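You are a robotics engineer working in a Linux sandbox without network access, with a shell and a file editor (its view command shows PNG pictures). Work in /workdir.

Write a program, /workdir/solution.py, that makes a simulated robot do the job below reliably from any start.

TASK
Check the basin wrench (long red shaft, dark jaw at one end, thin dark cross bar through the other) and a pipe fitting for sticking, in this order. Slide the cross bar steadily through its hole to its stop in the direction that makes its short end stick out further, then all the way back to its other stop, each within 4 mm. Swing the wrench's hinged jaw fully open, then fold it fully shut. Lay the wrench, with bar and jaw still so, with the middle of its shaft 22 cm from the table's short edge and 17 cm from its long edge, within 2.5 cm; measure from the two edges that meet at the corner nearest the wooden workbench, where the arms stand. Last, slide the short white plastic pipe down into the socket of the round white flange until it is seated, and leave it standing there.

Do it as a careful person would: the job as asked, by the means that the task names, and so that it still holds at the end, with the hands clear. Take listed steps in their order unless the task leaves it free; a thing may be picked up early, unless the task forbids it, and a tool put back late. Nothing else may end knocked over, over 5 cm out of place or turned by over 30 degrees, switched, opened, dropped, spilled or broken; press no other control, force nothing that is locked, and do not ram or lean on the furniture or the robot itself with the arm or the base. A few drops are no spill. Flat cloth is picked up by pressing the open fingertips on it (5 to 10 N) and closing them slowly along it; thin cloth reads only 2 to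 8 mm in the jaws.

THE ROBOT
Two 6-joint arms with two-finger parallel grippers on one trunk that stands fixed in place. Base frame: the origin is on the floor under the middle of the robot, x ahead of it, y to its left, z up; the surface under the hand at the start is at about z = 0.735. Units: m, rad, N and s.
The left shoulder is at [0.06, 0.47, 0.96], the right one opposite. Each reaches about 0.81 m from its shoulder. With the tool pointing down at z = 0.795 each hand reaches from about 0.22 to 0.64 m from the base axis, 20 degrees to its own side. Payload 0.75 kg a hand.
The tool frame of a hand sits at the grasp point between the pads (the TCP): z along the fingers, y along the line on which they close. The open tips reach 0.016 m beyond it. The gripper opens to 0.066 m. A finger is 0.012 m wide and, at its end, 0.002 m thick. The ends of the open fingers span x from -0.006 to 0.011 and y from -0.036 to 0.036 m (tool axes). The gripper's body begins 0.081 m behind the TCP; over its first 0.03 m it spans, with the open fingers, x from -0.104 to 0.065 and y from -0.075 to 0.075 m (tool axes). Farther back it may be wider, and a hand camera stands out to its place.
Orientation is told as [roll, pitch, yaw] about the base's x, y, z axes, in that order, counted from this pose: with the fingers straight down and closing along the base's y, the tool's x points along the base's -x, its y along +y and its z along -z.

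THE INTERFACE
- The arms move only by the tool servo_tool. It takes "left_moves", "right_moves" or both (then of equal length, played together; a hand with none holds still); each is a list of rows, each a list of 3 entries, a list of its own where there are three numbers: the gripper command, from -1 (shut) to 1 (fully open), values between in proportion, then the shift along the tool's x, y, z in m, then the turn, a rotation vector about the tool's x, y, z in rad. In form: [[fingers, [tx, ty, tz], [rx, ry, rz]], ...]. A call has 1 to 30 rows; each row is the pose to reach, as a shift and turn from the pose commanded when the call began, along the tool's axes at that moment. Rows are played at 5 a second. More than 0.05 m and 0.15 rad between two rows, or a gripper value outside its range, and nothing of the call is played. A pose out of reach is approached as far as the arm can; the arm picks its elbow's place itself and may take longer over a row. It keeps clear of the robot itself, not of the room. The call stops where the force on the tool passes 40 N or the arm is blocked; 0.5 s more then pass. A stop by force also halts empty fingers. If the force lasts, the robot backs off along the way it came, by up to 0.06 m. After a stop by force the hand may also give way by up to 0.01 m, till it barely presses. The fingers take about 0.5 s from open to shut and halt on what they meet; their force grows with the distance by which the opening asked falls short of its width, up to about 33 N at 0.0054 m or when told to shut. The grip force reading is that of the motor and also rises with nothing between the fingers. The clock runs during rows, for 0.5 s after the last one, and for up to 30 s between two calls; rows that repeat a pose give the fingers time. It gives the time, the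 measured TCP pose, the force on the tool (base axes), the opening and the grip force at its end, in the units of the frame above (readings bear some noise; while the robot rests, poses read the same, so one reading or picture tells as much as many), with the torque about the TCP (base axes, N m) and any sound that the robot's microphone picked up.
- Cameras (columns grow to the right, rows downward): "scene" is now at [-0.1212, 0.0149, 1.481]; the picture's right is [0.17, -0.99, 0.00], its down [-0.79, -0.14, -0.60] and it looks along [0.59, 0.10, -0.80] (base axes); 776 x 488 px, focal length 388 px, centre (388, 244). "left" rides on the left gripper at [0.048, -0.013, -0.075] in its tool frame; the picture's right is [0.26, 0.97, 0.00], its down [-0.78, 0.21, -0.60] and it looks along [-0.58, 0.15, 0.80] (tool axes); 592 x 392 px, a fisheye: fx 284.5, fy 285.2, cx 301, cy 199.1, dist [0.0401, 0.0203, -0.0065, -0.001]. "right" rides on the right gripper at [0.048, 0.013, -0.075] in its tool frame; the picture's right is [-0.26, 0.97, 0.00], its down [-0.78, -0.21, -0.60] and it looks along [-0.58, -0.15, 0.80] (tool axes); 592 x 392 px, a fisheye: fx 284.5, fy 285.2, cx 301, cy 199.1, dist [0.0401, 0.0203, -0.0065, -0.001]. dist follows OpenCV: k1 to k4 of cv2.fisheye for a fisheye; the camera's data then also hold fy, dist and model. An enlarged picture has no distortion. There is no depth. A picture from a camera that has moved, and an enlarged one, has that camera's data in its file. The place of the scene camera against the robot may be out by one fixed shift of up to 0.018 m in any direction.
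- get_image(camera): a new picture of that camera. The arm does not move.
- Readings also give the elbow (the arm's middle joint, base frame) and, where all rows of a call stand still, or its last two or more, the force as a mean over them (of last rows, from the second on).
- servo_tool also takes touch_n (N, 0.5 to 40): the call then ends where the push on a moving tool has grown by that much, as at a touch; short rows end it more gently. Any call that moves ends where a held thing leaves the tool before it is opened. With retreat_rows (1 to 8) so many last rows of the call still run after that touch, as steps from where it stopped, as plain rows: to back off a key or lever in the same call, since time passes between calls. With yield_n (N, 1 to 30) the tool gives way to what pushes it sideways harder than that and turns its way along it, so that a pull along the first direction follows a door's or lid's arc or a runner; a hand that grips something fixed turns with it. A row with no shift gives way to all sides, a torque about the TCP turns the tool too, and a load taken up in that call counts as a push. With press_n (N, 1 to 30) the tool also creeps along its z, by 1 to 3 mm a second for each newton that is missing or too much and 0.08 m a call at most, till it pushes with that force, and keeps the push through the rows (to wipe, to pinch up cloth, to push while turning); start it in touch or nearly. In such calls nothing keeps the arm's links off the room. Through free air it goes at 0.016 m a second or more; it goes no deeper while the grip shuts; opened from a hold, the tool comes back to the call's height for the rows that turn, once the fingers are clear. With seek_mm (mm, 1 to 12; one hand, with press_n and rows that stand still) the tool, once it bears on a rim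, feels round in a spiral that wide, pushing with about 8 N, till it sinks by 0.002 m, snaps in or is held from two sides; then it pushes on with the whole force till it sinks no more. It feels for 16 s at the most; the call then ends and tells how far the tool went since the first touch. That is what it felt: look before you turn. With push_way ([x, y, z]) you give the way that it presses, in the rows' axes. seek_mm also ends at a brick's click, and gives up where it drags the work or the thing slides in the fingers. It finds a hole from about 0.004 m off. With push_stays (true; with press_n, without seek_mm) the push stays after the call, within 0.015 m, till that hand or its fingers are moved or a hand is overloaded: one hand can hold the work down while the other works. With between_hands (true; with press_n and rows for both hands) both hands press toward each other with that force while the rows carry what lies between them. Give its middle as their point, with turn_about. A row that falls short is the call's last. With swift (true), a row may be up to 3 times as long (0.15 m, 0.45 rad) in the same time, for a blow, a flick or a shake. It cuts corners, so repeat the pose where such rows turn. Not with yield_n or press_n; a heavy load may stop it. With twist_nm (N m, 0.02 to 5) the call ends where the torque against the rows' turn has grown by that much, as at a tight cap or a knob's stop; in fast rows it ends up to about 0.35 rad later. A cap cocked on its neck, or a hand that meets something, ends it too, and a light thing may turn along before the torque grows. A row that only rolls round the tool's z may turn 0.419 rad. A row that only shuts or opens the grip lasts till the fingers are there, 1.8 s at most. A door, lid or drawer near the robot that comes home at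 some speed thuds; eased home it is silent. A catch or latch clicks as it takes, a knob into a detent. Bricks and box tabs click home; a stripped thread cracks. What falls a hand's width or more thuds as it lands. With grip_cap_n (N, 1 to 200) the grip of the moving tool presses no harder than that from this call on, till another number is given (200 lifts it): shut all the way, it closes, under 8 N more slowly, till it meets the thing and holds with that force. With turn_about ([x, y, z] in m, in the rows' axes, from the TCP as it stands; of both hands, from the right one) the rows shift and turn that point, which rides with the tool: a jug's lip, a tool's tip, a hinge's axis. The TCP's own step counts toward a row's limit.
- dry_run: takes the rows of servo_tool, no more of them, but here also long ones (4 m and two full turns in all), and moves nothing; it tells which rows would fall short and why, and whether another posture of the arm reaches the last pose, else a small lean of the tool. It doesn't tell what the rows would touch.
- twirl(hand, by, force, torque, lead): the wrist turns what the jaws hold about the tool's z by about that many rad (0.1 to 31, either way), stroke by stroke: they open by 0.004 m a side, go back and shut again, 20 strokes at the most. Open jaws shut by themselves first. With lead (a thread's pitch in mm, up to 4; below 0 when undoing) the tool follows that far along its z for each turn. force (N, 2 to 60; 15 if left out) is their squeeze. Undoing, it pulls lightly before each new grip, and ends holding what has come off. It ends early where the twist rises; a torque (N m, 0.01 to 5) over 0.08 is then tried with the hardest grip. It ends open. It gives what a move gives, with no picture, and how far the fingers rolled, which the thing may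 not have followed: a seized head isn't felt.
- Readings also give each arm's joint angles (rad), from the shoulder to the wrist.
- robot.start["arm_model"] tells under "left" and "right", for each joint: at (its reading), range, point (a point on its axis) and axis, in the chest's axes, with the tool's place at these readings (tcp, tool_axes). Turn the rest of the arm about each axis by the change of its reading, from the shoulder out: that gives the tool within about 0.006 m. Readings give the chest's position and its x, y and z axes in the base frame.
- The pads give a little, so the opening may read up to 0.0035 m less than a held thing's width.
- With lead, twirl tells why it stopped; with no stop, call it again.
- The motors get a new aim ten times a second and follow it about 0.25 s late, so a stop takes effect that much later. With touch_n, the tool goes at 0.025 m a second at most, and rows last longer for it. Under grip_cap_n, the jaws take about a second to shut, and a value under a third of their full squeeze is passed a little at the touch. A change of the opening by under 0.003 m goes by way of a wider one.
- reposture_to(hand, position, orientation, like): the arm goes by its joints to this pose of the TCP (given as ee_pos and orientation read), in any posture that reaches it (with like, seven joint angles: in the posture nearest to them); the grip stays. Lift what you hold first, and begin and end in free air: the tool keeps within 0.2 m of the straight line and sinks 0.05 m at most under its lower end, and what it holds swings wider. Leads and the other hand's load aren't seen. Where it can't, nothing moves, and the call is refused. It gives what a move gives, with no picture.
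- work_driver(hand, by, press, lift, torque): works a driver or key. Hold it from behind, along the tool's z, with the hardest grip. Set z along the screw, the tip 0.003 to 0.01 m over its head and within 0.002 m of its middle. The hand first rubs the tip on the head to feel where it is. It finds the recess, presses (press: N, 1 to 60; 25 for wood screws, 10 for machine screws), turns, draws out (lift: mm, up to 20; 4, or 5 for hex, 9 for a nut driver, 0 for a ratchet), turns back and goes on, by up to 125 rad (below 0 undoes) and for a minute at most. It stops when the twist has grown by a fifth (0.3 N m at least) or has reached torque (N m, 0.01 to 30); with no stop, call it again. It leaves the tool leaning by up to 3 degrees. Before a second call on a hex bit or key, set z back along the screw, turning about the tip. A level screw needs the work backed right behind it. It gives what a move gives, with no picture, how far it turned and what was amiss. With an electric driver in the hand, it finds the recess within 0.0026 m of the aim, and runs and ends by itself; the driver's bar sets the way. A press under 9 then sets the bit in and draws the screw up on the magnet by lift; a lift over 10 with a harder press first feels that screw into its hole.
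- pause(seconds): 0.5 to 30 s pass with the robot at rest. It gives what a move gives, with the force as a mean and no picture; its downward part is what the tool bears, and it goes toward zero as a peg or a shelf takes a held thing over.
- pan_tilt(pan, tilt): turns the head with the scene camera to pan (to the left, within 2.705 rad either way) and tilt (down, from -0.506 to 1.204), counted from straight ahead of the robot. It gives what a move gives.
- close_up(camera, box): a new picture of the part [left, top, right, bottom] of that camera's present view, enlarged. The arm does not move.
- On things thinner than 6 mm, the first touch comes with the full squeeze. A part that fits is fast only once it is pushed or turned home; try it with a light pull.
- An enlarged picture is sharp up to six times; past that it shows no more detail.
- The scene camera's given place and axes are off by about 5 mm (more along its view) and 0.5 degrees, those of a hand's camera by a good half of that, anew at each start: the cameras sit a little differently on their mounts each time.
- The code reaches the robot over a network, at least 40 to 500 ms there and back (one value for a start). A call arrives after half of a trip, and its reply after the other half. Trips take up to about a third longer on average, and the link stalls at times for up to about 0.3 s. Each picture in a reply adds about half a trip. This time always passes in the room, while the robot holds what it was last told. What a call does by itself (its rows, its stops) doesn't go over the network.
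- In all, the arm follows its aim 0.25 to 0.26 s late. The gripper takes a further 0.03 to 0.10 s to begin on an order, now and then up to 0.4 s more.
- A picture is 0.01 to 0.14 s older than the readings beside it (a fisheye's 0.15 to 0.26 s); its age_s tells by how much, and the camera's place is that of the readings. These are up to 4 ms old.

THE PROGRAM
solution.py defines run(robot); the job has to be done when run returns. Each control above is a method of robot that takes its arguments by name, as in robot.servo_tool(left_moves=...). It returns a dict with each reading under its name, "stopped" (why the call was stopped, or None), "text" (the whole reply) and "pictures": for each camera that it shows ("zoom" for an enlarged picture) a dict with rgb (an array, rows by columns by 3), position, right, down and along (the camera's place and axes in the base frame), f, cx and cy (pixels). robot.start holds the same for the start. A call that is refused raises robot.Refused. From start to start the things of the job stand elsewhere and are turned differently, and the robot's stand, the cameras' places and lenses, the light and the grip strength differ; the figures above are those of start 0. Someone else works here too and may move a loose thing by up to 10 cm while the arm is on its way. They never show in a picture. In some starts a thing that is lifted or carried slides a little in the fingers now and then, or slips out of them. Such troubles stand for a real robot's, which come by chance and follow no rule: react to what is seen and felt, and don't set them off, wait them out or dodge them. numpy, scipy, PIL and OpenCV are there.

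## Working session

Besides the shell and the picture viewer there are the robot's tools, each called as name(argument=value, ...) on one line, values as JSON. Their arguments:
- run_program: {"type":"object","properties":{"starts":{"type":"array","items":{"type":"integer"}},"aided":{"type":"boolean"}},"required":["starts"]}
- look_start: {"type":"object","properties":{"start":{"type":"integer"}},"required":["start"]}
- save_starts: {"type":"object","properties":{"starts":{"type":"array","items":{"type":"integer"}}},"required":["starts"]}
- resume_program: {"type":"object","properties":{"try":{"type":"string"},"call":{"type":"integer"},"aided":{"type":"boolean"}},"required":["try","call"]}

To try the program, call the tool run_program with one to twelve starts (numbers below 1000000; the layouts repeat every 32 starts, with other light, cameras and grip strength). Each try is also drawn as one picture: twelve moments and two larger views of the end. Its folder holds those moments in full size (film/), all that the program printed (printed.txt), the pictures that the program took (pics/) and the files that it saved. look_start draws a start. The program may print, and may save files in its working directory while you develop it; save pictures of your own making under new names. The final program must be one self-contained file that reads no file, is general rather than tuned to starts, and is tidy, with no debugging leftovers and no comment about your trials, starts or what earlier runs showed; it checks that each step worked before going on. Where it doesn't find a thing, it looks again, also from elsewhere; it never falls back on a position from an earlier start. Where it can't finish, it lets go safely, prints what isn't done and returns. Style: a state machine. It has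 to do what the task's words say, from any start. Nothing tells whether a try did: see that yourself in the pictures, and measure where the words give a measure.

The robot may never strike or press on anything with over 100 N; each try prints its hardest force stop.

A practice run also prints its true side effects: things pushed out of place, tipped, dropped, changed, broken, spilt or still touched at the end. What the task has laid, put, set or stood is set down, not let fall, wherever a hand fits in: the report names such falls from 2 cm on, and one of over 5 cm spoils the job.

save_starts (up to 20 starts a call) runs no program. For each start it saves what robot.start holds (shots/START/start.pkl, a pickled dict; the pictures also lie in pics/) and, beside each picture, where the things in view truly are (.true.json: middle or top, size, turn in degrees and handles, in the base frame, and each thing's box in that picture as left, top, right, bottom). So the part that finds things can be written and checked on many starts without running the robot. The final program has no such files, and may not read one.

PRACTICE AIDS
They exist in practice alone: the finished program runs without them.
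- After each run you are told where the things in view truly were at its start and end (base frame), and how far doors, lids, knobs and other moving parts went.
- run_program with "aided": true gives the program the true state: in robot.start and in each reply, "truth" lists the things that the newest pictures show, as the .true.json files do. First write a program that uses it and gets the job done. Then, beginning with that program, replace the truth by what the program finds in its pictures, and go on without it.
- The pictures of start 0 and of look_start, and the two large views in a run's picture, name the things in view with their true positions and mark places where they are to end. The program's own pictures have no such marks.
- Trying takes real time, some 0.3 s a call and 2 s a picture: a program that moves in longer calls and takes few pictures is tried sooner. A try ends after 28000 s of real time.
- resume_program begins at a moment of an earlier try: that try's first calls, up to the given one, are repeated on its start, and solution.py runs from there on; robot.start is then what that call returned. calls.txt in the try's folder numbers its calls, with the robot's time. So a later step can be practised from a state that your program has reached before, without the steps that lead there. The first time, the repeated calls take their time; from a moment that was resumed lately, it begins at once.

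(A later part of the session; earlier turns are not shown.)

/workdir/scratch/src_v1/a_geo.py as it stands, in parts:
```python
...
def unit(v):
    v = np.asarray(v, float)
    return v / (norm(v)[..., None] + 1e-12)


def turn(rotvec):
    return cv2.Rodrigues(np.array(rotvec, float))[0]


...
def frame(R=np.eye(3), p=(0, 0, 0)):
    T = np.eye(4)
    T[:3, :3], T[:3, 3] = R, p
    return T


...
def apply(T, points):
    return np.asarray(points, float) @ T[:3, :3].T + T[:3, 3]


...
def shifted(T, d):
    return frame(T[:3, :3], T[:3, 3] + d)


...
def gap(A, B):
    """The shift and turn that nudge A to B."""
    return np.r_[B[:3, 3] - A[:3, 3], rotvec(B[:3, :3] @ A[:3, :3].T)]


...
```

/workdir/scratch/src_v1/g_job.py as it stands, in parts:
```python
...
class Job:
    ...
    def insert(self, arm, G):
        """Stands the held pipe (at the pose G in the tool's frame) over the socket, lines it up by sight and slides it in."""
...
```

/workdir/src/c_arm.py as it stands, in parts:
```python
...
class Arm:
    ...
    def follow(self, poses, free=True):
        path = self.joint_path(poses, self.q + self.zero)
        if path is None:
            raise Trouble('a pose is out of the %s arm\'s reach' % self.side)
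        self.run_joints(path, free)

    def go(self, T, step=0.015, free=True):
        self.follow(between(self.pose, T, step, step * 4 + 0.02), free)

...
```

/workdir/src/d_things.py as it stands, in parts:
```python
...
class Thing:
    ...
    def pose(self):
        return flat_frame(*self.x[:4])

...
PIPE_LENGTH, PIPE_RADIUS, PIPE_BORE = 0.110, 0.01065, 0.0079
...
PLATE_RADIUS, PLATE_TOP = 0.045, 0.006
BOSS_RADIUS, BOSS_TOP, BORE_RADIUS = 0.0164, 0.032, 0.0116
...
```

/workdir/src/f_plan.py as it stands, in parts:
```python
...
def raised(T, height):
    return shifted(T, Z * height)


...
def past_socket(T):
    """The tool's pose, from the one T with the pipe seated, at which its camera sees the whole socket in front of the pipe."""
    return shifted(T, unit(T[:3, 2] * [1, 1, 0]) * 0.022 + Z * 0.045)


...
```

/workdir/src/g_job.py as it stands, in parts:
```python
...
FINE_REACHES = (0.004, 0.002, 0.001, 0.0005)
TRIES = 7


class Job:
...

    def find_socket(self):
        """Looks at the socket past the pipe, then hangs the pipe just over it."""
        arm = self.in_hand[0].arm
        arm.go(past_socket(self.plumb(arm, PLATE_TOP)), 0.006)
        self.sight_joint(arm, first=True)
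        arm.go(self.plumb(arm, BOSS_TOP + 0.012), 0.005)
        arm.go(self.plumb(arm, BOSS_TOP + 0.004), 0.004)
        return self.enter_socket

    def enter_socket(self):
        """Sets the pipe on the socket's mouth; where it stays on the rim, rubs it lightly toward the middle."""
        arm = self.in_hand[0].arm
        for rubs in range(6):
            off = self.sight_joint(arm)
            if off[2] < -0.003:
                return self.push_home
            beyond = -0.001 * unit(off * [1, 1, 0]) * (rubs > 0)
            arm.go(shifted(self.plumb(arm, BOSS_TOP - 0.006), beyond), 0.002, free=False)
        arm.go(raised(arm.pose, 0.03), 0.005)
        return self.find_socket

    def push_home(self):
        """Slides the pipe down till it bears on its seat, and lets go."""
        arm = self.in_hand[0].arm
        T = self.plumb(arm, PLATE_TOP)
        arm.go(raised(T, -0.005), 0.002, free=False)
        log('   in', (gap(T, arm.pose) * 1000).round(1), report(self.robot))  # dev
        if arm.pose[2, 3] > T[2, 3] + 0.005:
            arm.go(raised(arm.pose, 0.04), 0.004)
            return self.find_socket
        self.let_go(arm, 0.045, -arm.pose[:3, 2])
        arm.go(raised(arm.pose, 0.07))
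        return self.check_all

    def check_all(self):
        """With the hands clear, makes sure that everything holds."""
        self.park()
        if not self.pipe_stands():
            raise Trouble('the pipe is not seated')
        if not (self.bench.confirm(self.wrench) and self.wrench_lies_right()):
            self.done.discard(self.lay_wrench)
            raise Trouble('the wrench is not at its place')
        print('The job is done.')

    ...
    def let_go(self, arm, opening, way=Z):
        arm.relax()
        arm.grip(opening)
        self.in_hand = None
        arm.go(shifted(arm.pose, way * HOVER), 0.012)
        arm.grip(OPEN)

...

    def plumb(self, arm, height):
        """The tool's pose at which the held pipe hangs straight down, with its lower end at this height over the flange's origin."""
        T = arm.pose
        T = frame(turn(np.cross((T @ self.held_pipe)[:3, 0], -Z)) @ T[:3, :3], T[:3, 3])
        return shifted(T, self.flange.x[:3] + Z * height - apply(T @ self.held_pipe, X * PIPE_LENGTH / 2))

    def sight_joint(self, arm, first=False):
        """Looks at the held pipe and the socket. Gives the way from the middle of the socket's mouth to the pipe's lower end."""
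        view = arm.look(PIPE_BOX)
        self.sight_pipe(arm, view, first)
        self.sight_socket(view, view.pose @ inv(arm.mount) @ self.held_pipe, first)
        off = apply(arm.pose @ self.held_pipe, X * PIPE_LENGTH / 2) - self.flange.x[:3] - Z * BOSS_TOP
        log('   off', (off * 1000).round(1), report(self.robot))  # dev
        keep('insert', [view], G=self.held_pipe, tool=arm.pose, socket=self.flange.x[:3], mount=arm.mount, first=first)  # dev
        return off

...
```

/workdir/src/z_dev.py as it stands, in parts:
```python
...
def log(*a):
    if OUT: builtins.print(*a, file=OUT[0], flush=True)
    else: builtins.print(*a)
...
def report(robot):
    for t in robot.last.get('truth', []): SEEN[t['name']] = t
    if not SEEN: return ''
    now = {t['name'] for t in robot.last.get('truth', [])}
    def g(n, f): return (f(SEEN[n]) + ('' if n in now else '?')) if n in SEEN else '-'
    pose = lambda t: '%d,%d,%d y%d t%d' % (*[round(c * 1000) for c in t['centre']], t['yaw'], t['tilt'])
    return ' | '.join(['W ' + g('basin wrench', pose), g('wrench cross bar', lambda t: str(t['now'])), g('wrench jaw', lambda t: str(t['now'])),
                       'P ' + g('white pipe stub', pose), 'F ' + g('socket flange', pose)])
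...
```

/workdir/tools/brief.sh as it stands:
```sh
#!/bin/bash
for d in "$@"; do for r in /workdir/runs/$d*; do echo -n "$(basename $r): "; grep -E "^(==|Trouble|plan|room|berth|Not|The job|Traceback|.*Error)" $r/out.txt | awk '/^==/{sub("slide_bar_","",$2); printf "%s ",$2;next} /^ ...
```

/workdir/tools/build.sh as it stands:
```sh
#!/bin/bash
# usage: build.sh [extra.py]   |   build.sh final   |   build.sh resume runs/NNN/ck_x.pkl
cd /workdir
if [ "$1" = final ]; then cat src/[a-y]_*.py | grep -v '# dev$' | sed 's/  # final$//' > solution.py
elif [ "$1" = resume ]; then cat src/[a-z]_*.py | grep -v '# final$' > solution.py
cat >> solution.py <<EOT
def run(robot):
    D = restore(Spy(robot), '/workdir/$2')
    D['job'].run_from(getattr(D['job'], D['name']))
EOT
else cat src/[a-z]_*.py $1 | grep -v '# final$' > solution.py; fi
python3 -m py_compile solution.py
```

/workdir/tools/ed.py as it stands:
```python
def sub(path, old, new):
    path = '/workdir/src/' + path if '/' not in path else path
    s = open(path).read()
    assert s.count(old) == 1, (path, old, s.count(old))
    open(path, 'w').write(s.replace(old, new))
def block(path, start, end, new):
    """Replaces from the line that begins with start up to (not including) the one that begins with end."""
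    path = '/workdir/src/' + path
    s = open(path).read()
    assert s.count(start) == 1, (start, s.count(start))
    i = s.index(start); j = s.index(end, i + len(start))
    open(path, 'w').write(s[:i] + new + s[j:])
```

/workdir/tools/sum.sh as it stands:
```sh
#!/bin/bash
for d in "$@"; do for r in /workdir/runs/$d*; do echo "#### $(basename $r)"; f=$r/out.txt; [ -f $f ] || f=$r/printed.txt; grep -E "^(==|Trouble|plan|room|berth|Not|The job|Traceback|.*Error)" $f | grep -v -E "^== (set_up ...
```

run_program(starts=[37,4,8,10,13,16,24,31], aided=true)

```text
start 37: the program ran to its end; ended at 335 s after 160 calls; force stops 0; side effects: none; picture: runs/032_start37/film.png
truly, at the start (base frame, m): wrench cross bar middle [0.248, -0.08, 0.744], slid to 0.008 (shut 0.0, open 0.03); wrench jaw middle [0.521, -0.117, 0.746], turned to 0.2 degrees (shut 0.0, open 60.0); basin wrench middle [0.376, -0.108, 0.745], turned 1.0 degrees; white pipe stub middle [0.252, -0.333, 0.746], turned -4.0 degrees; socket flange middle [0.38, -0.293, 0.751], turned -90.0 degrees; bagged supply tube middle [0.445, -0.041, 0.745], turned -2.0 degrees; large roller wheel middle [0.453, -0.256, 0.747], turned to 0.7 degrees (shut 0.0, open 360.0); midget wrench pouch middle [0.455, -0.375, 0.738], turned -1.0 degrees; spline roller middle [0.512, -0.322, 0.747], turned -48.0 degrees; amber screwdriver middle [0.399, -0.453, 0.751], turned -179.0 degrees; small socket middle [0.503, -0.45, 0.75], turned 0.0 degrees; half-inch wrench middle [0.458, -0.467, 0.741], turned 0.0 degrees; thin wrench middle [0.455, -0.479, 0.745], turned -4.0 degrees; large screwdriver middle [0.563, -0.29, 0.748], turned 108.0 degrees; small roller wheel middle [0.571, -0.387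, 0.747], turned to 0.4 degrees (shut 0.0, open 360.0); small wrench middle [0.529, -0.449, 0.741], turned 0.0 degrees
truly, at the end (base frame, m): wrench cross bar middle [0.31, -0.076, 0.751], slid to 0.0029 (shut 0.0, open 0.03); wrench jaw middle [0.362, -0.348, 0.749], turned to 0.8 degrees (shut 0.0, open 60.0); basin wrench middle [0.322, -0.209, 0.748], turned -69.0 degrees; folding table top [0.45, -0.6, 0.735], turned -90.0 degrees; white pipe stub middle [0.416, -0.291, 0.796], turned 76.0 degrees; socket flange middle [0.416, -0.291, 0.751], turned -90.0 degrees; left tool box latch middle [0.207, -0.784, 0.924], turned to 84.0 degrees (shut 0.0, open 100.0); steel coupler middle [0.302, -0.502, 0.744], turned 0.0 degrees; parts dish middle [0.322, -0.765, 0.83], turned 1.0 degrees; large socket middle [0.349, -0.501, 0.748], turned 0.0 degrees; pocket screwdriver middle [0.333, -0.607, 0.744], turned -4.0 degrees; rubber stopper middle [0.263, -0.499, 0.746], turned 0.0 degrees; wooden dowel middle [0.292, -0.591, 0.741], turned -2.0 degrees; steel ferrule middle [0.345, -0.596, 0.742], turned 0.0 degrees; green cap middle [0.274, -0.619, 0.744], turned 0.0 degrees; rubber washer middle [0.33, -0.5, 0.74], turned 0.0 degrees
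truly, parts that move: wrench cross bar slides from 0 (shut) to 30 (open) mm: 8 at the start, -0 to 28.9 on the way, 2.9 at the end; wrench jaw turns from 0 (shut) to 60 (open) degrees: 0.2 at the start, 0 to 60 on the way, 0.8 at the end; large roller wheel turns from 0 (shut) to 360 (open) degrees: 0.7 at the start, 0.7 to 4 on the way, 4 at the end; small roller wheel turns from 0 (shut) to 360 (open) degrees: 0.4 at the start, 0.4 to 0.4 on the way, 0.4 at the end; left tool box latch turns from 0 (shut) to 100 (open) degrees: 84 at the start, 84 to 84 on the way, 84 at the end
The job is done.

start 4: the program ran to its end; ended at 514 s after 239 calls; force stops 0; side effects: none; picture: runs/032_start4/film.png
truly, at the start (base frame, m): wrench cross bar middle [0.232, 0.001, 0.744], slid to 0.008 (shut 0.0, open 0.03); wrench jaw middle [0.451, 0.168, 0.746], turned to 0.2 degrees (shut 0.0, open 60.0); basin wrench middle [0.343, 0.072, 0.745], turned 46.0 degrees; white pipe stub middle [0.368, -0.037, 0.746], turned 60.0 degrees; socket flange middle [0.447, 0.071, 0.751], turned 38.0 degrees; bagged supply tube middle [0.344, 0.286, 0.745], turned 43.0 degrees; rubber eraser block middle [0.517, -0.142, 0.747], turned 35.0 degrees; square key middle [0.544, -0.14, 0.742], turned -56.0 degrees; large roller wheel middle [0.501, 0.14, 0.747], turned to 0.7 degrees (shut 0.0, open 360.0); dark nut middle [0.552, -0.13, 0.741], turned 45.0 degrees; rubber stopper middle [0.539, -0.167, 0.746], turned 45.0 degrees; carpenter pencil middle [0.569, -0.104, 0.741], turned 27.0 degrees; brass slug middle [0.565, -0.121, 0.741], turned 45.0 degrees; steel coupler middle [0.569, -0.141, 0.744], turned 45.0 degrees; midget wrench pouch middle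 [0.587, 0.056, 0.738], turned 44.0 degrees; rubber washer middle [0.587, -0.12, 0.74], turned 45.0 degrees
truly, at the end (base frame, m): wrench cross bar middle [0.257, -0.003, 0.744], slid to 0.0009 (shut 0.0, open 0.03); wrench jaw middle [0.467, 0.177, 0.746], turned to 0.0 degrees (shut 0.0, open 60.0); basin wrench middle [0.367, 0.073, 0.745], turned 51.0 degrees; white pipe stub middle [0.449, 0.07, 0.796], turned 56.0 degrees; socket flange middle [0.449, 0.07, 0.751], turned 38.0 degrees; bagged supply tube middle [0.344, 0.286, 0.745], turned 43.0 degrees
truly, parts that move: wrench cross bar slides from 0 (shut) to 30 (open) mm: 8 at the start, 0.9 to 30 on the way, 0.9 at the end; wrench jaw turns from 0 (shut) to 60 (open) degrees: 0.2 at the start, -0 to 60 on the way, 0 at the end; large roller wheel turns from 0 (shut) to 360 (open) degrees: 0.7 at the start, 0.7 to 0.7 on the way, 0.7 at the end; left tool box latch turns from 0 (shut) to 100 (open) degrees: 84 at the start, 84 to 84 on the way, 84 at the end; small roller wheel turns from 0 (shut) to 360 (open) degrees: 0.4 at the start, 0.4 to 0.4 on the way, 0.4 at the end
Trouble: the left arm was stopped: stopped in row 1 (left hand): the held thing left the tool; the commanded pose is now the measured one
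The job is done.

start 8: the program ran to its end; ended at 332 s after 158 calls; force stops 0; side effects: none; picture: runs/032_start8/film.png
truly, at the start (base frame, m): wrench cross bar middle [0.275, 0.003, 0.744], slid to 0.008 (shut 0.0, open 0.03); wrench jaw middle [0.494, 0.17, 0.746], turned to 0.2 degrees (shut 0.0, open 60.0); basin wrench middle [0.386, 0.075, 0.745], turned 46.0 degrees; white pipe stub middle [0.456, -0.203, 0.746], turned 134.0 degrees; socket flange middle [0.462, 0.018, 0.751], turned 44.0 degrees; bagged supply tube middle [0.379, 0.251, 0.745], turned 43.0 degrees; brad box middle [0.604, 0.317, 0.746], turned 108.0 degrees; large roller wheel middle [0.537, 0.104, 0.747], turned to 0.7 degrees (shut 0.0, open 360.0); solder spool middle [0.681, 0.29, 0.756], turned 5.0 degrees; spline roller middle [0.625, 0.099, 0.747], turned -3.0 degrees; torpedo level middle [0.683, 0.198, 0.747], turned 136.0 degrees; large screwdriver middle [0.639, 0.158, 0.748], turned 153.0 degrees; midget wrench pouch middle [0.622, 0.021, 0.738], turned 44.0 degrees; bagged drain plug middle [0.765, 0.209, 0.775], turned -45.0 degrees; rubber eraser block middle [0.552, -0.177, 0.747], turned 35.0 degrees; square key middle [0.58, -0.175, 0.742], turned -56.0 degrees
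truly, at the end (base frame, m): wrench cross bar middle [0.306, -0.052, 0.744], slid to 0.0004 (shut 0.0, open 0.03); wrench jaw middle [0.492, 0.153, 0.746], turned to 0.3 degrees (shut 0.0, open 60.0); basin wrench middle [0.406, 0.037, 0.745], turned 58.0 degrees; folding table top [0.778, -0.141, 0.735], turned -45.0 degrees; white pipe stub middle [0.47, 0.016, 0.796], turned 161.0 degrees; socket flange middle [0.47, 0.015, 0.751], turned 44.0 degrees; bagged supply tube middle [0.379, 0.251, 0.745], turned 43.0 degrees
truly, parts that move: wrench cross bar slides from 0 (shut) to 30 (open) mm: 8 at the start, -0 to 30 on the way, 0.4 at the end; wrench jaw turns from 0 (shut) to 60 (open) degrees: 0.2 at the start, -0 to 60 on the way, 0.3 at the end; large roller wheel turns from 0 (shut) to 360 (open) degrees: 0.7 at the start, 0.7 to 0.7 on the way, 0.7 at the end; small roller wheel turns from 0 (shut) to 360 (open) degrees: 0.4 at the start, 0.4 to 0.4 on the way, 0.4 at the end
The job is done.

start 10: the program ran to its end; ended at 429 s after 176 calls; force stops 0; side effects: none; picture: runs/032_start10/film.png
truly, at the start (base frame, m): wrench cross bar middle [0.323, 0.077, 0.744], slid to 0.008 (shut 0.0, open 0.03); wrench jaw middle [0.542, 0.244, 0.746], turned to 0.2 degrees (shut 0.0, open 60.0); basin wrench middle [0.433, 0.149, 0.745], turned 46.0 degrees; white pipe stub middle [0.3, -0.055, 0.746], turned -35.0 degrees; socket flange middle [0.451, -0.003, 0.751], turned 16.0 degrees; bagged supply tube middle [0.379, 0.251, 0.745], turned 43.0 degrees; brad box middle [0.604, 0.317, 0.746], turned 108.0 degrees; large roller wheel middle [0.536, 0.103, 0.747], turned to 0.8 degrees (shut 0.0, open 360.0); solder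 spool middle [0.681, 0.29, 0.756], turned 5.0 degrees; square key middle [0.58, -0.175, 0.742], turned -56.0 degrees; rubber stopper middle [0.574, -0.202, 0.746], turned 45.0 degrees; steel coupler middle [0.604, -0.177, 0.744], turned 45.0 degrees; torpedo level middle [0.683, 0.198, 0.747], turned 136.0 degrees; rubber washer middle [0.623, -0.156, 0.74], turned 45.0 degrees; midget wrench pouch middle [0.622, 0.021, 0.738], turned 44.0 degrees; large socket middle [0.636, -0.143, 0.748], turned 45.0 degrees
truly, at the end (base frame, m): wrench cross bar middle [0.314, 0.126, 0.744], slid to 0.0001 (shut 0.0, open 0.03); wrench jaw middle [0.541, -0.03, 0.746], turned to 0.0 degrees (shut 0.0, open 60.0); basin wrench middle [0.415, 0.039, 0.745], turned -24.0 degrees; white pipe stub middle [0.434, -0.042, 0.796], turned 114.0 degrees; socket flange middle [0.433, -0.042, 0.751], turned 15.0 degrees; bagged supply tube middle [0.37, 0.262, 0.745], turned 38.0 degrees
truly, parts that move: wrench cross bar slides from 0 (shut) to 30 (open) mm: 8 at the start, -0 to 30 on the way, 0.1 at the end; wrench jaw turns from 0 (shut) to 60 (open) degrees: 0.2 at the start, -0 to 60 on the way, 0 at the end; large roller wheel turns from 0 (shut) to 360 (open) degrees: 0.8 at the start, 0.8 to 0.8 on the way, 0.8 at the end; small roller wheel turns from 0 (shut) to 360 (open) degrees: 0.1 at the start, 0.1 to 0.1 on the way, 0.1 at the end; left tool box latch turns from 0 (shut) to 100 (open) degrees: 84 at the start, 84 to 84 on the way, 84 at the end
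The job is done.

start 13: the program ran to its end; ended at 426 s after 167 calls; force stops 0; side effects: none; picture: runs/032_start13/film.png
truly, at the start (base frame, m): wrench cross bar middle [0.231, 0.023, 0.744], slid to 0.008 (shut 0.0, open 0.03); wrench jaw middle [0.45, 0.19, 0.746], turned to 0.2 degrees (shut 0.0, open 60.0); basin wrench middle [0.342, 0.094, 0.745], turned 46.0 degrees; white pipe stub middle [0.438, -0.064, 0.746], turned -138.0 degrees; socket flange middle [0.438, 0.071, 0.751], turned 30.0 degrees; brad box middle [0.569, 0.353, 0.746], turned 108.0 degrees; bagged supply tube middle [0.344, 0.286, 0.745], turned 43.0 degrees; solder spool middle [0.645, 0.325, 0.756], turned 5.0 degrees; large roller wheel middle [0.501, 0.14, 0.747], turned to 0.7 degrees (shut 0.0, open 360.0); torpedo level middle [0.647, 0.234, 0.747], turned 136.0 degrees; spline roller middle [0.59, 0.135, 0.747], turned -3.0 degrees; square key middle [0.544, -0.14, 0.742], turned -56.0 degrees; rubber stopper middle [0.539, -0.167, 0.746], turned 45.0 degrees; bagged drain plug middle [0.73, 0.245, 0.775], turned -45.0 degrees; large screwdriver middle [0.604, 0.193, 0.748], turned 153.0 degrees; steel coupler middle [0.569, -0.141, 0.744], turned 45.0 degrees
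truly, at the end (base frame, m): wrench cross bar middle [0.354, -0.056, 0.744], slid to 0.0 (shut 0.0, open 0.03); wrench jaw middle [0.37, 0.22, 0.746], turned to 0.1 degrees (shut 0.0, open 60.0); basin wrench middle [0.376, 0.076, 0.745], turned 98.0 degrees; folding table top [0.742, -0.106, 0.735], turned -45.0 degrees; white pipe stub middle [0.437, 0.075, 0.796], turned 152.0 degrees; socket flange middle [0.437, 0.075, 0.751], turned 30.0 degrees; bagged supply tube middle [0.344, 0.286, 0.745], turned 43.0 degrees; left tool box latch middle [0.701, -0.408, 0.924], turned to 84.0 degrees (shut 0.0, open 100.0)
truly, parts that move: wrench cross bar slides from 0 (shut) to 30 (open) mm: 8 at the start, -0 to 28.9 on the way, 0 at the end; wrench jaw turns from 0 (shut) to 60 (open) degrees: 0.2 at the start, -0 to 60 on the way, 0.1 at the end; large roller wheel turns from 0 (shut) to 360 (open) degrees: 0.7 at the start, 0.7 to 0.7 on the way, 0.7 at the end; left tool box latch turns from 0 (shut) to 100 (open) degrees: 84 at the start, 84 to 84 on the way, 84 at the end; small roller wheel turns from 0 (shut) to 360 (open) degrees: 0.4 at the start, 0.4 to 0.4 on the way, 0.4 at the end
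The job is done.

start 16: the program ran to its end; ended at 463 s after 255 calls; force stops 0; side effects: none; picture: runs/032_start16/film.png
truly, at the start (base frame, m): wrench cross bar middle [0.298, 0.009, 0.744], slid to 0.008 (shut 0.0, open 0.03); wrench jaw middle [0.517, 0.176, 0.746], turned to 0.2 degrees (shut 0.0, open 60.0); basin wrench middle [0.409, 0.081, 0.745], turned 46.0 degrees; white pipe stub middle [0.456, -0.153, 0.746], turned 33.0 degrees; socket flange middle [0.453, -0.008, 0.751], turned -24.0 degrees; bagged supply tube middle [0.379, 0.251, 0.745], turned 43.0 degrees; rubber eraser block middle [0.552, -0.177, 0.747], turned 35.0 degrees; square key middle [0.58, -0.175, 0.742], turned -56.0 degrees; rubber stopper middle [0.574, -0.202, 0.746], turned 45.0 degrees; large roller wheel middle [0.537, 0.104, 0.747], turned to 0.7 degrees (shut 0.0, open 360.0); brass slug middle [0.6, -0.157, 0.741], turned 45.0 degrees; carpenter pencil middle [0.604, -0.139, 0.741], turned 27.0 degrees; steel coupler middle [0.604, -0.177, 0.744], turned 45.0 degrees; rubber washer middle [0.623, -0.156, 0.74], turned 45.0 degrees; large socket middle [0.636, -0.143, 0.748], turned 45.0 degrees; brad box middle [0.604, 0.317, 0.746], turned 108.0 degrees
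truly, at the end (base frame, m): wrench cross bar middle [0.313, -0.047, 0.744], slid to 0.0008 (shut 0.0, open 0.03); wrench jaw middle [0.496, 0.161, 0.746], turned to -0.0 degrees (shut 0.0, open 60.0); basin wrench middle [0.411, 0.044, 0.745], turned 59.0 degrees; folding table top [0.778, -0.141, 0.735], turned -45.0 degrees; white pipe stub middle [0.457, 0.008, 0.796], turned -27.0 degrees; socket flange middle [0.457, 0.008, 0.751], turned -25.0 degrees; bagged supply tube middle [0.379, 0.251, 0.745], turned 43.0 degrees
truly, parts that move: wrench cross bar slides from 0 (shut) to 30 (open) mm: 8 at the start, -0 to 30 on the way, 0.8 at the end; wrench jaw turns from 0 (shut) to 60 (open) degrees: 0.2 at the start, 0 to 60 on the way, -0 at the end; large roller wheel turns from 0 (shut) to 360 (open) degrees: 0.7 at the start, 0.7 to 0.7 on the way, 0.7 at the end; small roller wheel turns from 0 (shut) to 360 (open) degrees: 0.4 at the start, 0.4 to 0.4 on the way, 0.4 at the end
The job is done.

start 24: the program ran to its end; ended at 503 s after 275 calls; force stops 0; side effects: floor flange was pushed out of place; picture: runs/032_start24/film.png
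truly, at the start (base frame, m): wrench cross bar middle [0.318, 0.072, 0.744], slid to 0.008 (shut 0.0, open 0.03); wrench jaw middle [0.537, 0.238, 0.746], turned to 0.1 degrees (shut 0.0, open 60.0); basin wrench middle [0.429, 0.143, 0.745], turned 46.0 degrees; white pipe stub middle [0.451, -0.12, 0.746], turned -146.0 degrees; socket flange middle [0.46, 0.031, 0.751], turned -84.0 degrees; bagged supply tube middle [0.379, 0.251, 0.745], turned 43.0 degrees; large roller wheel middle [0.537, 0.104, 0.747], turned to 0.7 degrees (shut 0.0, open 360.0); rubber eraser block middle [0.552, -0.177, 0.747], turned 35.0 degrees; square key middle [0.58, -0.175, 0.742], turned -56.0 degrees; midget wrench pouch middle [0.622, 0.021, 0.738], turned 44.0 degrees; carpenter pencil middle [0.604, -0.139, 0.741], turned 27.0 degrees; rubber stopper middle [0.574, -0.202, 0.746], turned 45.0 degrees; steel coupler middle [0.604, -0.177, 0.744], turned 45.0 degrees; spline roller middle [0.625, 0.099, 0.747], turned -3.0 degrees; rubber washer middle [0.623, -0.156, 0.74], turned 45.0 degrees; large socket middle [0.636, -0.143, 0.748], turned 45.0 degrees
truly, at the end (base frame, m): wrench cross bar middle [0.321, -0.054, 0.744], slid to 0.0029 (shut 0.0, open 0.03); wrench jaw middle [0.498, 0.157, 0.746], turned to 0.0 degrees (shut 0.0, open 60.0); basin wrench middle [0.415, 0.039, 0.745], turned 60.0 degrees; folding table top [0.778, -0.141, 0.735], turned -45.0 degrees; white pipe stub middle [0.509, 0.046, 0.796], turned 152.0 degrees; socket flange middle [0.509, 0.046, 0.751], turned -85.0 degrees; bagged supply tube middle [0.379, 0.251, 0.745], turned 43.0 degrees
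truly, parts that move: wrench cross bar slides from 0 (shut) to 30 (open) mm: 8 at the start, 2.5 to 30 on the way, 2.9 at the end; wrench jaw turns from 0 (shut) to 60 (open) degrees: 0.1 at the start, 0 to 60 on the way, 0 at the end; large roller wheel turns from 0 (shut) to 360 (open) degrees: 0.7 at the start, 0.7 to 0.8 on the way, 0.8 at the end; small roller wheel turns from 0 (shut) to 360 (open) degrees: 0.4 at the start, 0.4 to 0.4 on the way, 0.4 at the end
The job is done.

start 31: the program ran to its end; ended at 346 s after 163 calls; force stops 0; side effects: none; picture: runs/032_start31/film.png
truly, at the start (base frame, m): wrench cross bar middle [0.284, 0.058, 0.744], slid to 0.008 (shut 0.0, open 0.03); wrench jaw middle [0.503, 0.224, 0.746], turned to 0.2 degrees (shut 0.0, open 60.0); basin wrench middle [0.395, 0.129, 0.745], turned 46.0 degrees; white pipe stub middle [0.494, -0.069, 0.746], turned -35.0 degrees; socket flange middle [0.511, 0.026, 0.751], turned -45.0 degrees; bagged supply tube middle [0.379, 0.251, 0.745], turned 43.0 degrees; brad box middle [0.604, 0.317, 0.746], turned 108.0 degrees; rubber eraser block middle [0.552, -0.177, 0.747], turned 35.0 degrees; solder spool middle [0.681, 0.29, 0.756], turned 5.0 degrees; square key middle [0.58, -0.175, 0.742], turned -56.0 degrees; spline roller middle [0.625, 0.099, 0.747], turned -3.0 degrees; rubber stopper middle [0.574, -0.202, 0.746], turned 45.0 degrees
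truly, at the end (base frame, m): wrench cross bar middle [0.384, -0.094, 0.744], slid to 0.0002 (shut 0.0, open 0.03); wrench jaw middle [0.418, 0.18, 0.746], turned to 0.0 degrees (shut 0.0, open 60.0); basin wrench middle [0.415, 0.036, 0.745], turned 94.0 degrees; white pipe stub middle [0.512, 0.028, 0.796], turned -103.0 degrees; socket flange middle [0.512, 0.028, 0.751], turned -45.0 degrees; bagged supply tube middle [0.379, 0.251, 0.745], turned 43.0 degrees
truly, parts that move: wrench cross bar slides from 0 (shut) to 30 (open) mm: 8 at the start, -0 to 30 on the way, 0.2 at the end; wrench jaw turns from 0 (shut) to 60 (open) degrees: 0.2 at the start, 0 to 60 on the way, 0 at the end; large roller wheel turns from 0 (shut) to 360 (open) degrees: 0.7 at the start, 0.7 to 0.7 on the way, 0.7 at the end; small roller wheel turns from 0 (shut) to 360 (open) degrees: 0.4 at the start, 0.4 to 0.4 on the way, 0.4 at the end
The job is done.
```

```bash
cd /workdir && tools/brief.sh 032_ && W=140 tools/sum.sh 032_start24
```

```text
032_start10:  out (b 0.23l) back (b 0.23l) swing_jaw (b 0.26l) lay_wrench [berth 2.28] (f 0.35r) (b 0.17l) check_wrench survey seat_pipe (w 0.48r) find_socket enter_socket push_home check_all <The job is done.> 
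032_start13:  out (b 0.0r) out (b 0.0r) back (b 0.01r) swing_jaw (b 0.0l) lay_wrench [berth 0.61] (b 0.63l) check_wrench survey seat_pipe (w 2.42r) find_socket enter_socket push_home check_all <The job is done.> 
032_start16:  out (b 0.1r) back (b 0.12r) swing_jaw (b 0.94l) lay_wrench [room 2.53] (b 1.03l) [berth 0.84] (b 0.35l) check_wrench survey seat_pipe (w 1.56r) find_socket enter_socket find_socket enter_socket find_socket enter_socket find_socket enter_socket find_socket enter_socket find_socket enter_socket push_home check_all <The job is done.> 
032_start24:  out (b 0.19l) back (b 0.18l) swing_jaw (b 0.15l) lay_wrench [berth 1.88] (f 0.44l) (b 0.3l) check_wrench survey seat_pipe (w 1.41r) find_socket enter_socket find_socket enter_socket find_socket enter_socket find_socket enter_socket find_socket enter_socket find_socket enter_socket find_socket enter_socket push_home check_all <The job is done.> 
032_start31:  out (b 0.15l) back (b 0.15l) swing_jaw (b 0.02l) lay_wrench [berth 0.76] (b 0.15l) check_wrench survey seat_pipe (w 1.15l) find_socket enter_socket push_home check_all <The job is done.> 
032_start37:  out (b 0.43r) back (b 0.39r) swing_jaw (b 1.27r) lay_wrench [berth 2.25] (f 0.0r) (b 0.0r) check_wrench survey seat_pipe (w 0.7r) find_socket enter_socket push_home check_all <The job is done.> 
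032_start4:  out (b 0.0r) out (b 0.0r) out (b 0.05r) back (b 0.0r) back (b 0.0r) swing_jaw (b 0.0l) lay_wrench [berth 0.96] (b 0.03l) <Trouble: the left arm was stopped: stopped in row 1 (left hand): the held thing left the tool; the commanded p> recover survey lay_wrench [berth 0.35] (b 0.0l) check_wrench survey seat_pipe (w 0.65l) find_socket enter_socket push_home find_socket enter_socket push_home check_all <The job is done.> 
032_start8:  out (b 0.0r) back (b 0.0r) swing_jaw (b 0.12l) lay_wrench [berth 1.25] (b 1.93l) check_wrench survey seat_pipe (w 0.43r) find_socket enter_socket push_home check_all <The job is done.> 
#### 032_start24
== survey W 429,143,745 y46 t0 | 0.008 | 0.1 | P 451,-120,746 y-146 t0 | F 460,31,751 y-84 t0
== slide_bar_out W 429,143,745 y46 t0 | 0.008 | 0.1 | P 451,-120,746 y-146 t0 | F 460,31,751 y-84 t0
plan basin wrench 1 0.19 left [57. 47. 78. -4. 47. 21.]
== slide_bar_back W 430,141,745 y47 t0 | 0.0299 | -0.0 | P 451,-120,746 y-146 t0 | F 460,31,751 y-84 t0
plan basin wrench 1 0.18 left [56. 51. 69. -3. 52. 21.]
== swing_jaw W 430,142,745 y47 t0 | 0.0025 | 0.5 | P 451,-120,746 y-146 t0 | F 460,31,751 y-84 t0
plan basin wrench 2 0.15 left [ 27.  46.  80.   4.  43. -17.]
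== lay_wrench W 430,139,745 y48 t0 | 0.0025 | 0.0 | P 451,-120,746 y-146 t0 | F 460,31,751 y-84 t0
berth 1.88 [0. 0.] 60.0
plan flange 0 0.44 left [ 41.  50.  75.  39.  40. 102.]
plan basin wrench 0 0.3 left [37. 46. 81. 17. 56. 74.]
== check_wrench W 415,39,745 y60 t0 | 0.0029 | 0.0 | P 451,-120,746 y-146 t0 | F 488,35,751 y-84 t0
== survey W 415,39,745 y60 t0 | 0.0029 | 0.0 | P 451,-120,746 y-146 t0 | F 488,35,751 y-84 t0
== seat_pipe W 415,39,745 y60 t0 | 0.0029 | 0.0 | P 451,-120,746 y-146 t0 | F 488,35,751 y-84 t0
plan white pipe 0 1.41 right [ 48.  37. 105. -60.  17.  66.]
== find_socket W 415,39,745 y60 t0 | 0.0029 | 0.0 | P 493,54,838 y68 t87 | F 488,35,751 y-84 t0
== enter_socket W 415,39,745 y60 t0 | 0.0029 | 0.0 | P 490,32,824 y84 t87 | F 488,35,751 y-84 t0
== find_socket W 415,39,745 y60 t0 | 0.0029 | 0.0 | P 490,34,853 y113 t88 | F 489,36,751 y-84 t0
== enter_socket W 415,39,745 y60 t0 | 0.0029 | 0.0 | P 490,32,824 y81 t87 | F 489,36,751 y-84 t0
== find_socket W 415,39,745 y60 t0 | 0.0029 | 0.0 | P 491,33,852 y91 t88 | F 489,36,751 y-84 t0
== enter_socket W 415,39,745 y60 t0 | 0.0029 | 0.0 | P 489,32,824 y82 t87 | F 489,36,751 y-84 t0
== find_socket W 415,39,745 y60 t0 | 0.0029 | 0.0 | P 492,40,853 y118 t89 | F 491,39,751 y-84 t0
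== enter_socket W 415,39,745 y60 t0 | 0.0029 | 0.0 | P 492,37,824 y80 t88 | F 491,39,751 y-84 t0
== find_socket W 415,39,745 y60 t0 | 0.0029 | 0.0 | P 494,44,853 y134 t89 | F 494,43,751 y-84 t0
== enter_socket W 415,39,745 y60 t0 | 0.0029 | 0.0 | P 495,41,825 y79 t88 | F 494,43,751 y-84 t0
== find_socket W 415,39,745 y60 t0 | 0.0029 | 0.0 | P 504,45,852 y100 t89 | F 502,47,751 y-84 t0
== enter_socket W 415,39,745 y60 t0 | 0.0029 | 0.0 | P 502,44,823 y68 t88 | F 502,47,751 y-84 t0
== find_socket W 415,39,745 y60 t0 | 0.0029 | 0.0 | P 506,49,855 y153 t90 | F 504,50,751 y-84 t0
== enter_socket W 415,39,745 y60 t0 | 0.0029 | 0.0 | P 503,49,823 y70 t88 | F 504,50,751 y-84 t0
== push_home W 415,39,745 y60 t0 | 0.0029 | 0.0 | P 508,48,815 y83 t89 | F 508,47,751 y-85 t0
== check_all W 415,39,745 y60 t0 | 0.0029 | 0.0 | P 509,46,796 y152 t90 | F 509,46,751 y-85 t0
The job is done.
```

```bash
cd /workdir && for s in 24 16; do sed -n '/== seat_pipe/,$p' runs/032_start$s/out.txt | grep -v "down" | sed -e 's/W [-0-9,]* y[-0-9]* t[0-9]* | [-0-9.]* | [-0-9.]* |//' | cut -c1-110 | head -34; echo; done; cat scratch/v3.py
```

```text
== seat_pipe  P 451,-120,746 y-146 t0 | F 488,35,751 y-84 t0
plan white pipe 0 1.41 right [ 48.  37. 105. -60.  17.  66.]
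   track white pipe 0.29 [0.89] [ 2.9 -0.8  0.  -4.1]
   held 0.0202 [ 1.9  0.6  0.6  7.7 -5.7 -3.4]  P 451,-120,746 y-146 t0 | F 488,35,751 y-84 t0
== find_socket  P 493,54,838 y68 t87 | F 488,35,751 y-84 t0
   pipe [ -1.2  -1.1  -1.7   0.  -16.7] 0.88 0.92
   socket [-0.   1.1 -0.3  0. ] [0.95, 0.76]
   off [ 3.5 21.9 20.3]  P 494,55,843 y67 t87 | F 488,35,751 y-84 t0
== enter_socket  P 490,32,824 y84 t87 | F 488,35,751 y-84 t0
   pipe [-0.4 -0.1  0.5  0.  -7.2] 0.81 0.86
   socket [-0.1 -0.4 -0.3  0. ] [0.95, 0.68]
   off [ 0.2 -0.6  2.3]  P 490,32,824 y83 t87 | F 488,35,751 y-84 t0
   pipe [ 0.2 -0.1 -0.3  0.   2.1] 0.86 0.9
   socket [ 0.4  0.1 -0.2  0. ] [0.99, 0.75]
   off [ 0.7  0.4 -0. ]  P 490,33,822 y95 t88 | F 489,35,751 y-84 t0
   pipe [ 0.1 -0.  -0.2  0.   1.5] 0.87 0.92
   socket [-0.   0.3 -0.1  0. ] [0.99, 0.74]
   off [ 1.2  1.1 -0.1]  P 490,34,822 y99 t88 | F 489,36,751 y-84 t0
   pipe [ 0.   0.  -0.1  0.   0.5] 0.86 0.92
   socket [ 0.1 -0.1 -0.1  0. ] [0.99, 0.72]
   off [ 1.3  1.5 -0.2]  P 490,34,822 y101 t88 | F 489,36,751 y-84 t0
   pipe [-0.  -0.1  0.   0.  -2.4] 0.85 0.86
   socket [-0.1  0.2 -0.1  0. ] [0.99, 0.76]
   off [ 1.2  1.6 -0.1]  P 490,34,822 y100 t88 | F 489,36,751 y-84 t0
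   pipe [ 0.   0.  -0.   0.   1.7] 0.86 0.9
   socket [-0.1 -0.1 -0.1  0. ] [0.99, 0.74]
   off [ 1.2  1.6 -0.2]  P 490,34,822 y100 t88 | F 489,36,751 y-84 t0
== find_socket  P 490,34,853 y113 t88 | F 489,36,751 y-84 t0
   pipe [ 0.2  0.1 -0.3  0.   3.4] 0.88 0.87
   socket [-0.1  0.4 -0.1  0. ] [0.96, 0.73]
   off [ 4.  21.3 16.3]  P 494,54,839 y84 t87 | F 489,36,751 y-84 t0
== enter_socket  P 490,32,824 y81 t87 | F 489,36,751 y-84 t0
   pipe [-0.5 -0.   0.6  0.  -5.7] 0.89 0.93
   socket [ 0.1 -0.2 -0.1  0. ] [0.99, 0.67]

== seat_pipe  P 456,-153,746 y33 t0 | F 453,-8,751 y-24 t0
plan white pipe 0 1.56 right [ 43.  35. 110. -69.  14.  74.]
   track white pipe 0.24 [0.86] [ 2.6  0.7  0.  -1.3]
   held 0.0203 [-0.9  1.6  0.6 -1.2 -6.2  1.8]  P 455,-151,746 y32 t5 | F 453,-8,751 y-24 t0
== find_socket  P 456,12,836 y-152 t89 | F 453,-8,751 y-24 t0
   pipe [-0.2  0.2  1.   0.  -6.1] 0.91 0.92
   socket [-0.1  2.4 -0.4  0. ] [0.97, 0.82]
   off [ 4.6 18.7 20.7]  P 457,13,841 y-152 t89 | F 453,-8,751 y-24 t0
== enter_socket  P 452,-7,822 y-152 t89 | F 453,-8,751 y-24 t0
   pipe [-0.4  0.   0.4  0.  -0.6] 0.92 0.93
   socket [ 0.3 -0.7 -0.2  0. ] [0.99, 0.83]
   off [-0.5 -1.1  1.6]  P 452,-7,822 y-153 t89 | F 453,-8,751 y-24 t0
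   pipe [-0.2 -0.1  0.2  0.  -1.5] 0.92 0.93
   socket [ 1.7 -1.5 -0.1  0. ] [0.38, 0.67]
   off [1.5 1.6 1.9]  P 453,-5,822 y90 t90 | F 454,-6,751 y-24 t0
   pipe [ 0.  -0.  -0.   0.  -0.9] 0.86 0.87
   socket [ 1.7 -1.5 -0.2  0. ] [0.4, 0.59]
   off [1.7 2.1 1.8]  P 454,-5,822 y98 t90 | F 454,-6,751 y-24 t0
   pipe [ 0.  -0.   0.   0.   0.2] 0.93 0.92
   socket [ 1.6 -1.4 -0.1  0. ] [0.39, 0.67]
   off [1.5 2.2 1.7]  P 454,-5,822 y106 t91 | F 454,-6,751 y-24 t0
   pipe [-0.1  0.1  0.2  0.   1. ] 0.88 0.89
   socket [ 1.5 -1.3 -0.1  0. ] [0.37, 0.64]
   off [1.4 1.9 1.7]  P 454,-5,822 y116 t91 | F 454,-6,751 y-24 t0
   pipe [ 0.1  0.1 -0.   0.   0.7] 0.72 0.75
   socket [ 1.5 -1.  -0.3  0. ] [0.42, 0.53]
   off [1.6 1.9 1.6]  P 454,-5,822 y112 t91 | F 454,-6,751 y-24 t0
== find_socket  P 452,-4,851 y117 t90 | F 453,-6,751 y-24 t0
   pipe [ 0.4 -0.1 -0.4  0.   0.6] 0.86 0.89
   socket [-0.4  2.7 -0.3  0. ] [0.97, 0.8]
   off [ 4.3 18.4 16.4]  P 456,15,837 y-155 t90 | F 453,-6,751 y-24 t0
== enter_socket  P 451,-6,822 y-131 t89 | F 453,-6,751 y-24 t0
   pipe [-0.4  0.1  0.4  0.   0.5] 0.91 0.92
   socket [ 0.5 -0.5 -0.2  0. ] [0.99, 0.79]

import sys; sys.path.insert(0,'tools'); from dev import *
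def groups(run):
    out=[]; cur=[]
    for r in pickle.load(open(glob.glob(f'runs/{run}*')[0]+'/log.pkl','rb')): pass
    R=[r for r in records(run) if r['kind'] in('insert','seated','track')]
    for r in R:
        if r['kind']=='track':
            if cur: out.append(cur); cur=[]
        elif r['views']: cur.append(r)
    return out+([cur] if cur else [])
if __name__=='__main__':
  for run in ('028_start3','028_start22','022_start0','022_start9','022_start25'):
    for g in groups(run)[:3]:
        G0=g[0]['G']; lean=min((0.35,0.4,0.55,0.7),key=lambda a:abs(a-np.arcsin(G0[2,0])))
        ax=np.array([-np.cos(lean),0,np.sin(lean)]); G=frame(np.array([ax,Y,np.cross(ax,Y)]).T,G0[:3,3])
        res=[]
        for r in g:
            v=copy.copy(r['views'][0]); a=Arm.__new__(Arm); a.mount=r['mount']; a.width=0.0198; v.blind=a.finger_mask(v); v.pose=r['mount']
            poses=lambda x:[G@frame(turn([0,x[3],x[4]]),x[:3])]
            row=[]
            for sp in ([0.006,0.0006,0.001,0.03,0.01],[0.006,0.0006,0.002,0,0.01]):
                f=max((Fit([v],Pipe.bodies,poses,[al,0,0,0,0],sp,(0.004,0.002,0.001,0.0005)) for al in (0,-0.004,0.004)),key=lambda f:f.support())
                row+=[*(apply(inv(G)@poses(f.x)[0],X*0.055)-X*0.055)*1000,f.x[3]*1000,f.support()]
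            res.append(row)
        res=np.array(res); print(run,'lean',lean,len(g),'free: mean',res[:,:5].mean(0).round(2),'sd',res[:,:4].std(0).round(2),'| fixed: mean',res[:,[5,6,7,9]].mean(0).round(2),'sd',res[:,5:8].std(0).round(2))
```

```bash
cd /workdir && cp -r src scratch/src_v2 && python3 - <<'EOF'
import sys; sys.path.insert(0,'tools')
from ed import *
block('g_job.py','    def find_socket(self):','    def check_all(self):','''    def find_socket(self):
        """Looks at the socket past the pipe."""
        arm = self.in_hand[0].arm
        arm.go(past_socket(self.hung(arm, PLATE_TOP)), 0.006)
        self.sight_joint(arm, first=True)
        return self.enter_socket

    def enter_socket(self):
        """Dips the low edge of the tilted pipe into the socket, and slides it on to the far wall till the whole end drops in."""
        arm = self.in_hand[0].arm
        arm.go(self.hung(arm, BOSS_TOP + 0.015, ENTRY_TILT, ENTRY_SHORT), 0.005)
        for _ in range(3):
            arm.go(self.hung(arm, BOSS_TOP + 0.006, ENTRY_TILT, ENTRY_SHORT), 0.004)
            off = self.sight_joint(arm)
            if abs(off @ arm.pose[:3, 1]) < 0.001:
                break
        arm.follow([self.hung(arm, BOSS_TOP - depth, tilt * ENTRY_TILT, short * ENTRY_SHORT) for depth, tilt, short in ENTRY], free=False)
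        if self.sight_joint(arm)[2] < -0.002:
            return self.push_home
        arm.go(raised(arm.pose, 0.03), 0.005)
        return self.find_socket

    def push_home(self):
        """Sets the pipe upright, slides it down till it bears on its seat, and lets go."""
        arm = self.in_hand[0].arm
        arm.go(self.hung(arm, BOSS_TOP - 0.01), 0.002, free=False)
        T = self.hung(arm, PLATE_TOP)
        arm.go(raised(T, -0.005), 0.002, free=False)
        log('   in', (gap(T, arm.pose) * 1000).round(1), report(self.robot))  # dev
        if arm.pose[2, 3] > T[2, 3] + 0.005:
            arm.go(raised(arm.pose, 0.04), 0.004)
            return self.find_socket
        self.let_go(arm, 0.045, -arm.pose[:3, 2])
        arm.go(raised(arm.pose, 0.07))
        return self.check_all

''')
block('g_job.py','    def plumb(self','    def sight_joint(','''    def hung(self, arm, height, tilt=0.0, short=0.0):
        """The tool's pose at which the held pipe's lower end is at this height over the flange's origin.
        The pipe may lean away from the hand, and its end fall short of the middle."""
        T = arm.pose
        ahead = unit(T[:3, 2] * [1, 1, 0])
        T = frame(turn(np.cross(Z, ahead) * tilt) @ turn(np.cross((T @ self.held_pipe)[:3, 0], -Z)) @ T[:3, :3], T[:3, 3])
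        return shifted(T, self.flange.x[:3] + Z * height - ahead * short - apply(T @ self.held_pipe, X * PIPE_LENGTH / 2))

''')
sub('g_job.py','''TRIES = 7
''','''ENTRY_TILT, ENTRY_SHORT = 0.25, 0.003
ENTRY = [(-0.003, 1, 1), (-0.001, 1, 1), (0.001, 1, 1), (0.002, 1, 0.7), (0.003, 1, 0.4), (0.004, 1, 0.1), (0.005, 1, -0.2), (0.006, 0.9, -0.4), (0.007, 0.75, -0.4)]
TRIES = 7
''')
sub('g_job.py',"log('   off', (off * 1000).round(1), report(self.robot))","log('   off', (off * 1000).round(1), 'side %.1f' % (off @ arm.pose[:3, 1] * 1000), report(self.robot).split('|', 3)[-1])")
EOF
ls runs/032_start24 | grep -E "socket|seat" | head -3;  ls runs/032_start16 | grep -E "socket|seat" | head -3; tools/build.sh resume runs/032_start24/$(ls runs/032_start24 | grep find_socket | head -1)
```

```text
ck_144_seat_pipe.pkl
ck_155_find_socket.pkl
ck_159_enter_socket.pkl
ck_143_seat_pipe.pkl
ck_154_find_socket.pkl
ck_158_enter_socket.pkl
```

resume_program(try="032_start24", call=155, aided=true)

```text
start 24: the program ran to its end; ended at 368 s after 19 calls; force stops 0; side effects: none; picture: runs/033_start24/film.png
truly, at the start (base frame, m): wrench cross bar middle [0.318, 0.072, 0.744], slid to 0.008 (shut 0.0, open 0.03); wrench jaw middle [0.537, 0.238, 0.746], turned to 0.1 degrees (shut 0.0, open 60.0); basin wrench middle [0.429, 0.143, 0.745], turned 46.0 degrees; white pipe stub middle [0.451, -0.12, 0.746], turned -146.0 degrees; socket flange middle [0.46, 0.031, 0.751], turned -84.0 degrees; bagged supply tube middle [0.379, 0.251, 0.745], turned 43.0 degrees; large roller wheel middle [0.537, 0.104, 0.747], turned to 0.7 degrees (shut 0.0, open 360.0); rubber eraser block middle [0.552, -0.177, 0.747], turned 35.0 degrees; square key middle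 [0.58, -0.175, 0.742], turned -56.0 degrees; midget wrench pouch middle [0.622, 0.021, 0.738], turned 44.0 degrees; carpenter pencil middle [0.604, -0.139, 0.741], turned 27.0 degrees; rubber stopper middle [0.574, -0.202, 0.746], turned 45.0 degrees; steel coupler middle [0.604, -0.177, 0.744], turned 45.0 degrees; spline roller middle [0.625, 0.099, 0.747], turned -3.0 degrees; rubber washer middle [0.623, -0.156, 0.74], turned 45.0 degrees; large socket middle [0.636, -0.143, 0.748], turned 45.0 degrees
truly, at the end (base frame, m): wrench cross bar middle [0.318, -0.053, 0.744], slid to 0.0006 (shut 0.0, open 0.03); wrench jaw middle [0.498, 0.157, 0.746], turned to 0.0 degrees (shut 0.0, open 60.0); basin wrench middle [0.415, 0.039, 0.745], turned 60.0 degrees; folding table top [0.778, -0.141, 0.735], turned -45.0 degrees; white pipe stub middle [0.492, 0.03, 0.796], turned 155.0 degrees; socket flange middle [0.492, 0.03, 0.751], turned -80.0 degrees; bagged supply tube middle [0.379, 0.251, 0.745], turned 43.0 degrees
truly, parts that move: wrench cross bar slides from 0 (shut) to 30 (open) mm: 8 at the start, 0.3 to 30 on the way, 0.6 at the end; wrench jaw turns from 0 (shut) to 60 (open) degrees: 0.1 at the start, -0 to 60 on the way, 0 at the end; large roller wheel turns from 0 (shut) to 360 (open) degrees: 0.7 at the start, 0.7 to 0.7 on the way, 0.7 at the end
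The job is done.
```

```bash
cd /workdir && cat > tools/ins.sh <<'EOF'
#!/bin/bash
r=$(ls -d /workdir/runs/${1:-}* | tail -1); echo $r
sed -n '/== find_socket/,$p' $r/out.txt | grep -v -E "down|track|parts|off goal" | sed -e 's/W [-0-9,]* y[-0-9]* t[0-9]*?* | [-0-9.]*?* | [-0-9.]*?* |//' | awk '/^   pipe/{p=$(NF-1)" "$NF; next} /^   socket/{s=$0; sub("   socket","",s); next} /^   off/{print $0, "pipe",p,s; next} {print}' | tr -s ' ' | cut -c1-160
EOF
chmod +x tools/ins.sh; tools/ins.sh; tools/build.sh resume runs/032_start16/ck_154_find_socket.pkl
```

```text
/workdir/runs/033_start24
== find_socket P 493,54,838 y64 t88 | F 489,36,751 y-84 t0
 off [ 3.8 20.7 20.9] side -0.9 P 494,55,843 y72 t88 | F 489,36,751 y-84 t0 pipe 0.89 0.91 [ 0.2 2.1 -0.3 0. ] [0.93, 0.76]
== enter_socket P 494,55,843 y72 t88 | F 489,36,751 y-84 t0
 off [ 2.1 -1.2 8. ] side 2.4 P 494,47,829 y79 t74 | F 489,36,751 y-84 t0 pipe 0.87 0.87 [-0.2 -0.9 -0. 0. ] [0.94, 0.75]
 off [-0.6 -3.3 6.8] side 0.1 P 493,44,828 y76 t73 | F 489,36,751 y-84 t0 pipe 0.89 0.89 [ 0.4 -0.4 -0.2 0. ] [0.99, 0.7]
 off [-0.9 2.1 -6.5] side -1.4 P 492,45,815 y78 t77 | F 489,34,751 y-84 t0 pipe 0.9 0.89 [-0. -1.3 0.1 0. ] [0.79, 0.78]
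== push_home P 492,45,815 y78 t77 | F 489,34,751 y-84 t0
 in [ 2.2 -0.3 0.4 1.9 -0.2 -10.1] P 492,32,796 y88 t88 | F 492,30,751 y-81 t0
== check_all P 492,30,796 y155 t90 | F 492,30,751 y-80 t0
 stands [484.9 45.5 -1.5 11.1 3.8] [0.71, 0.81, 0.93]
The job is done.
```

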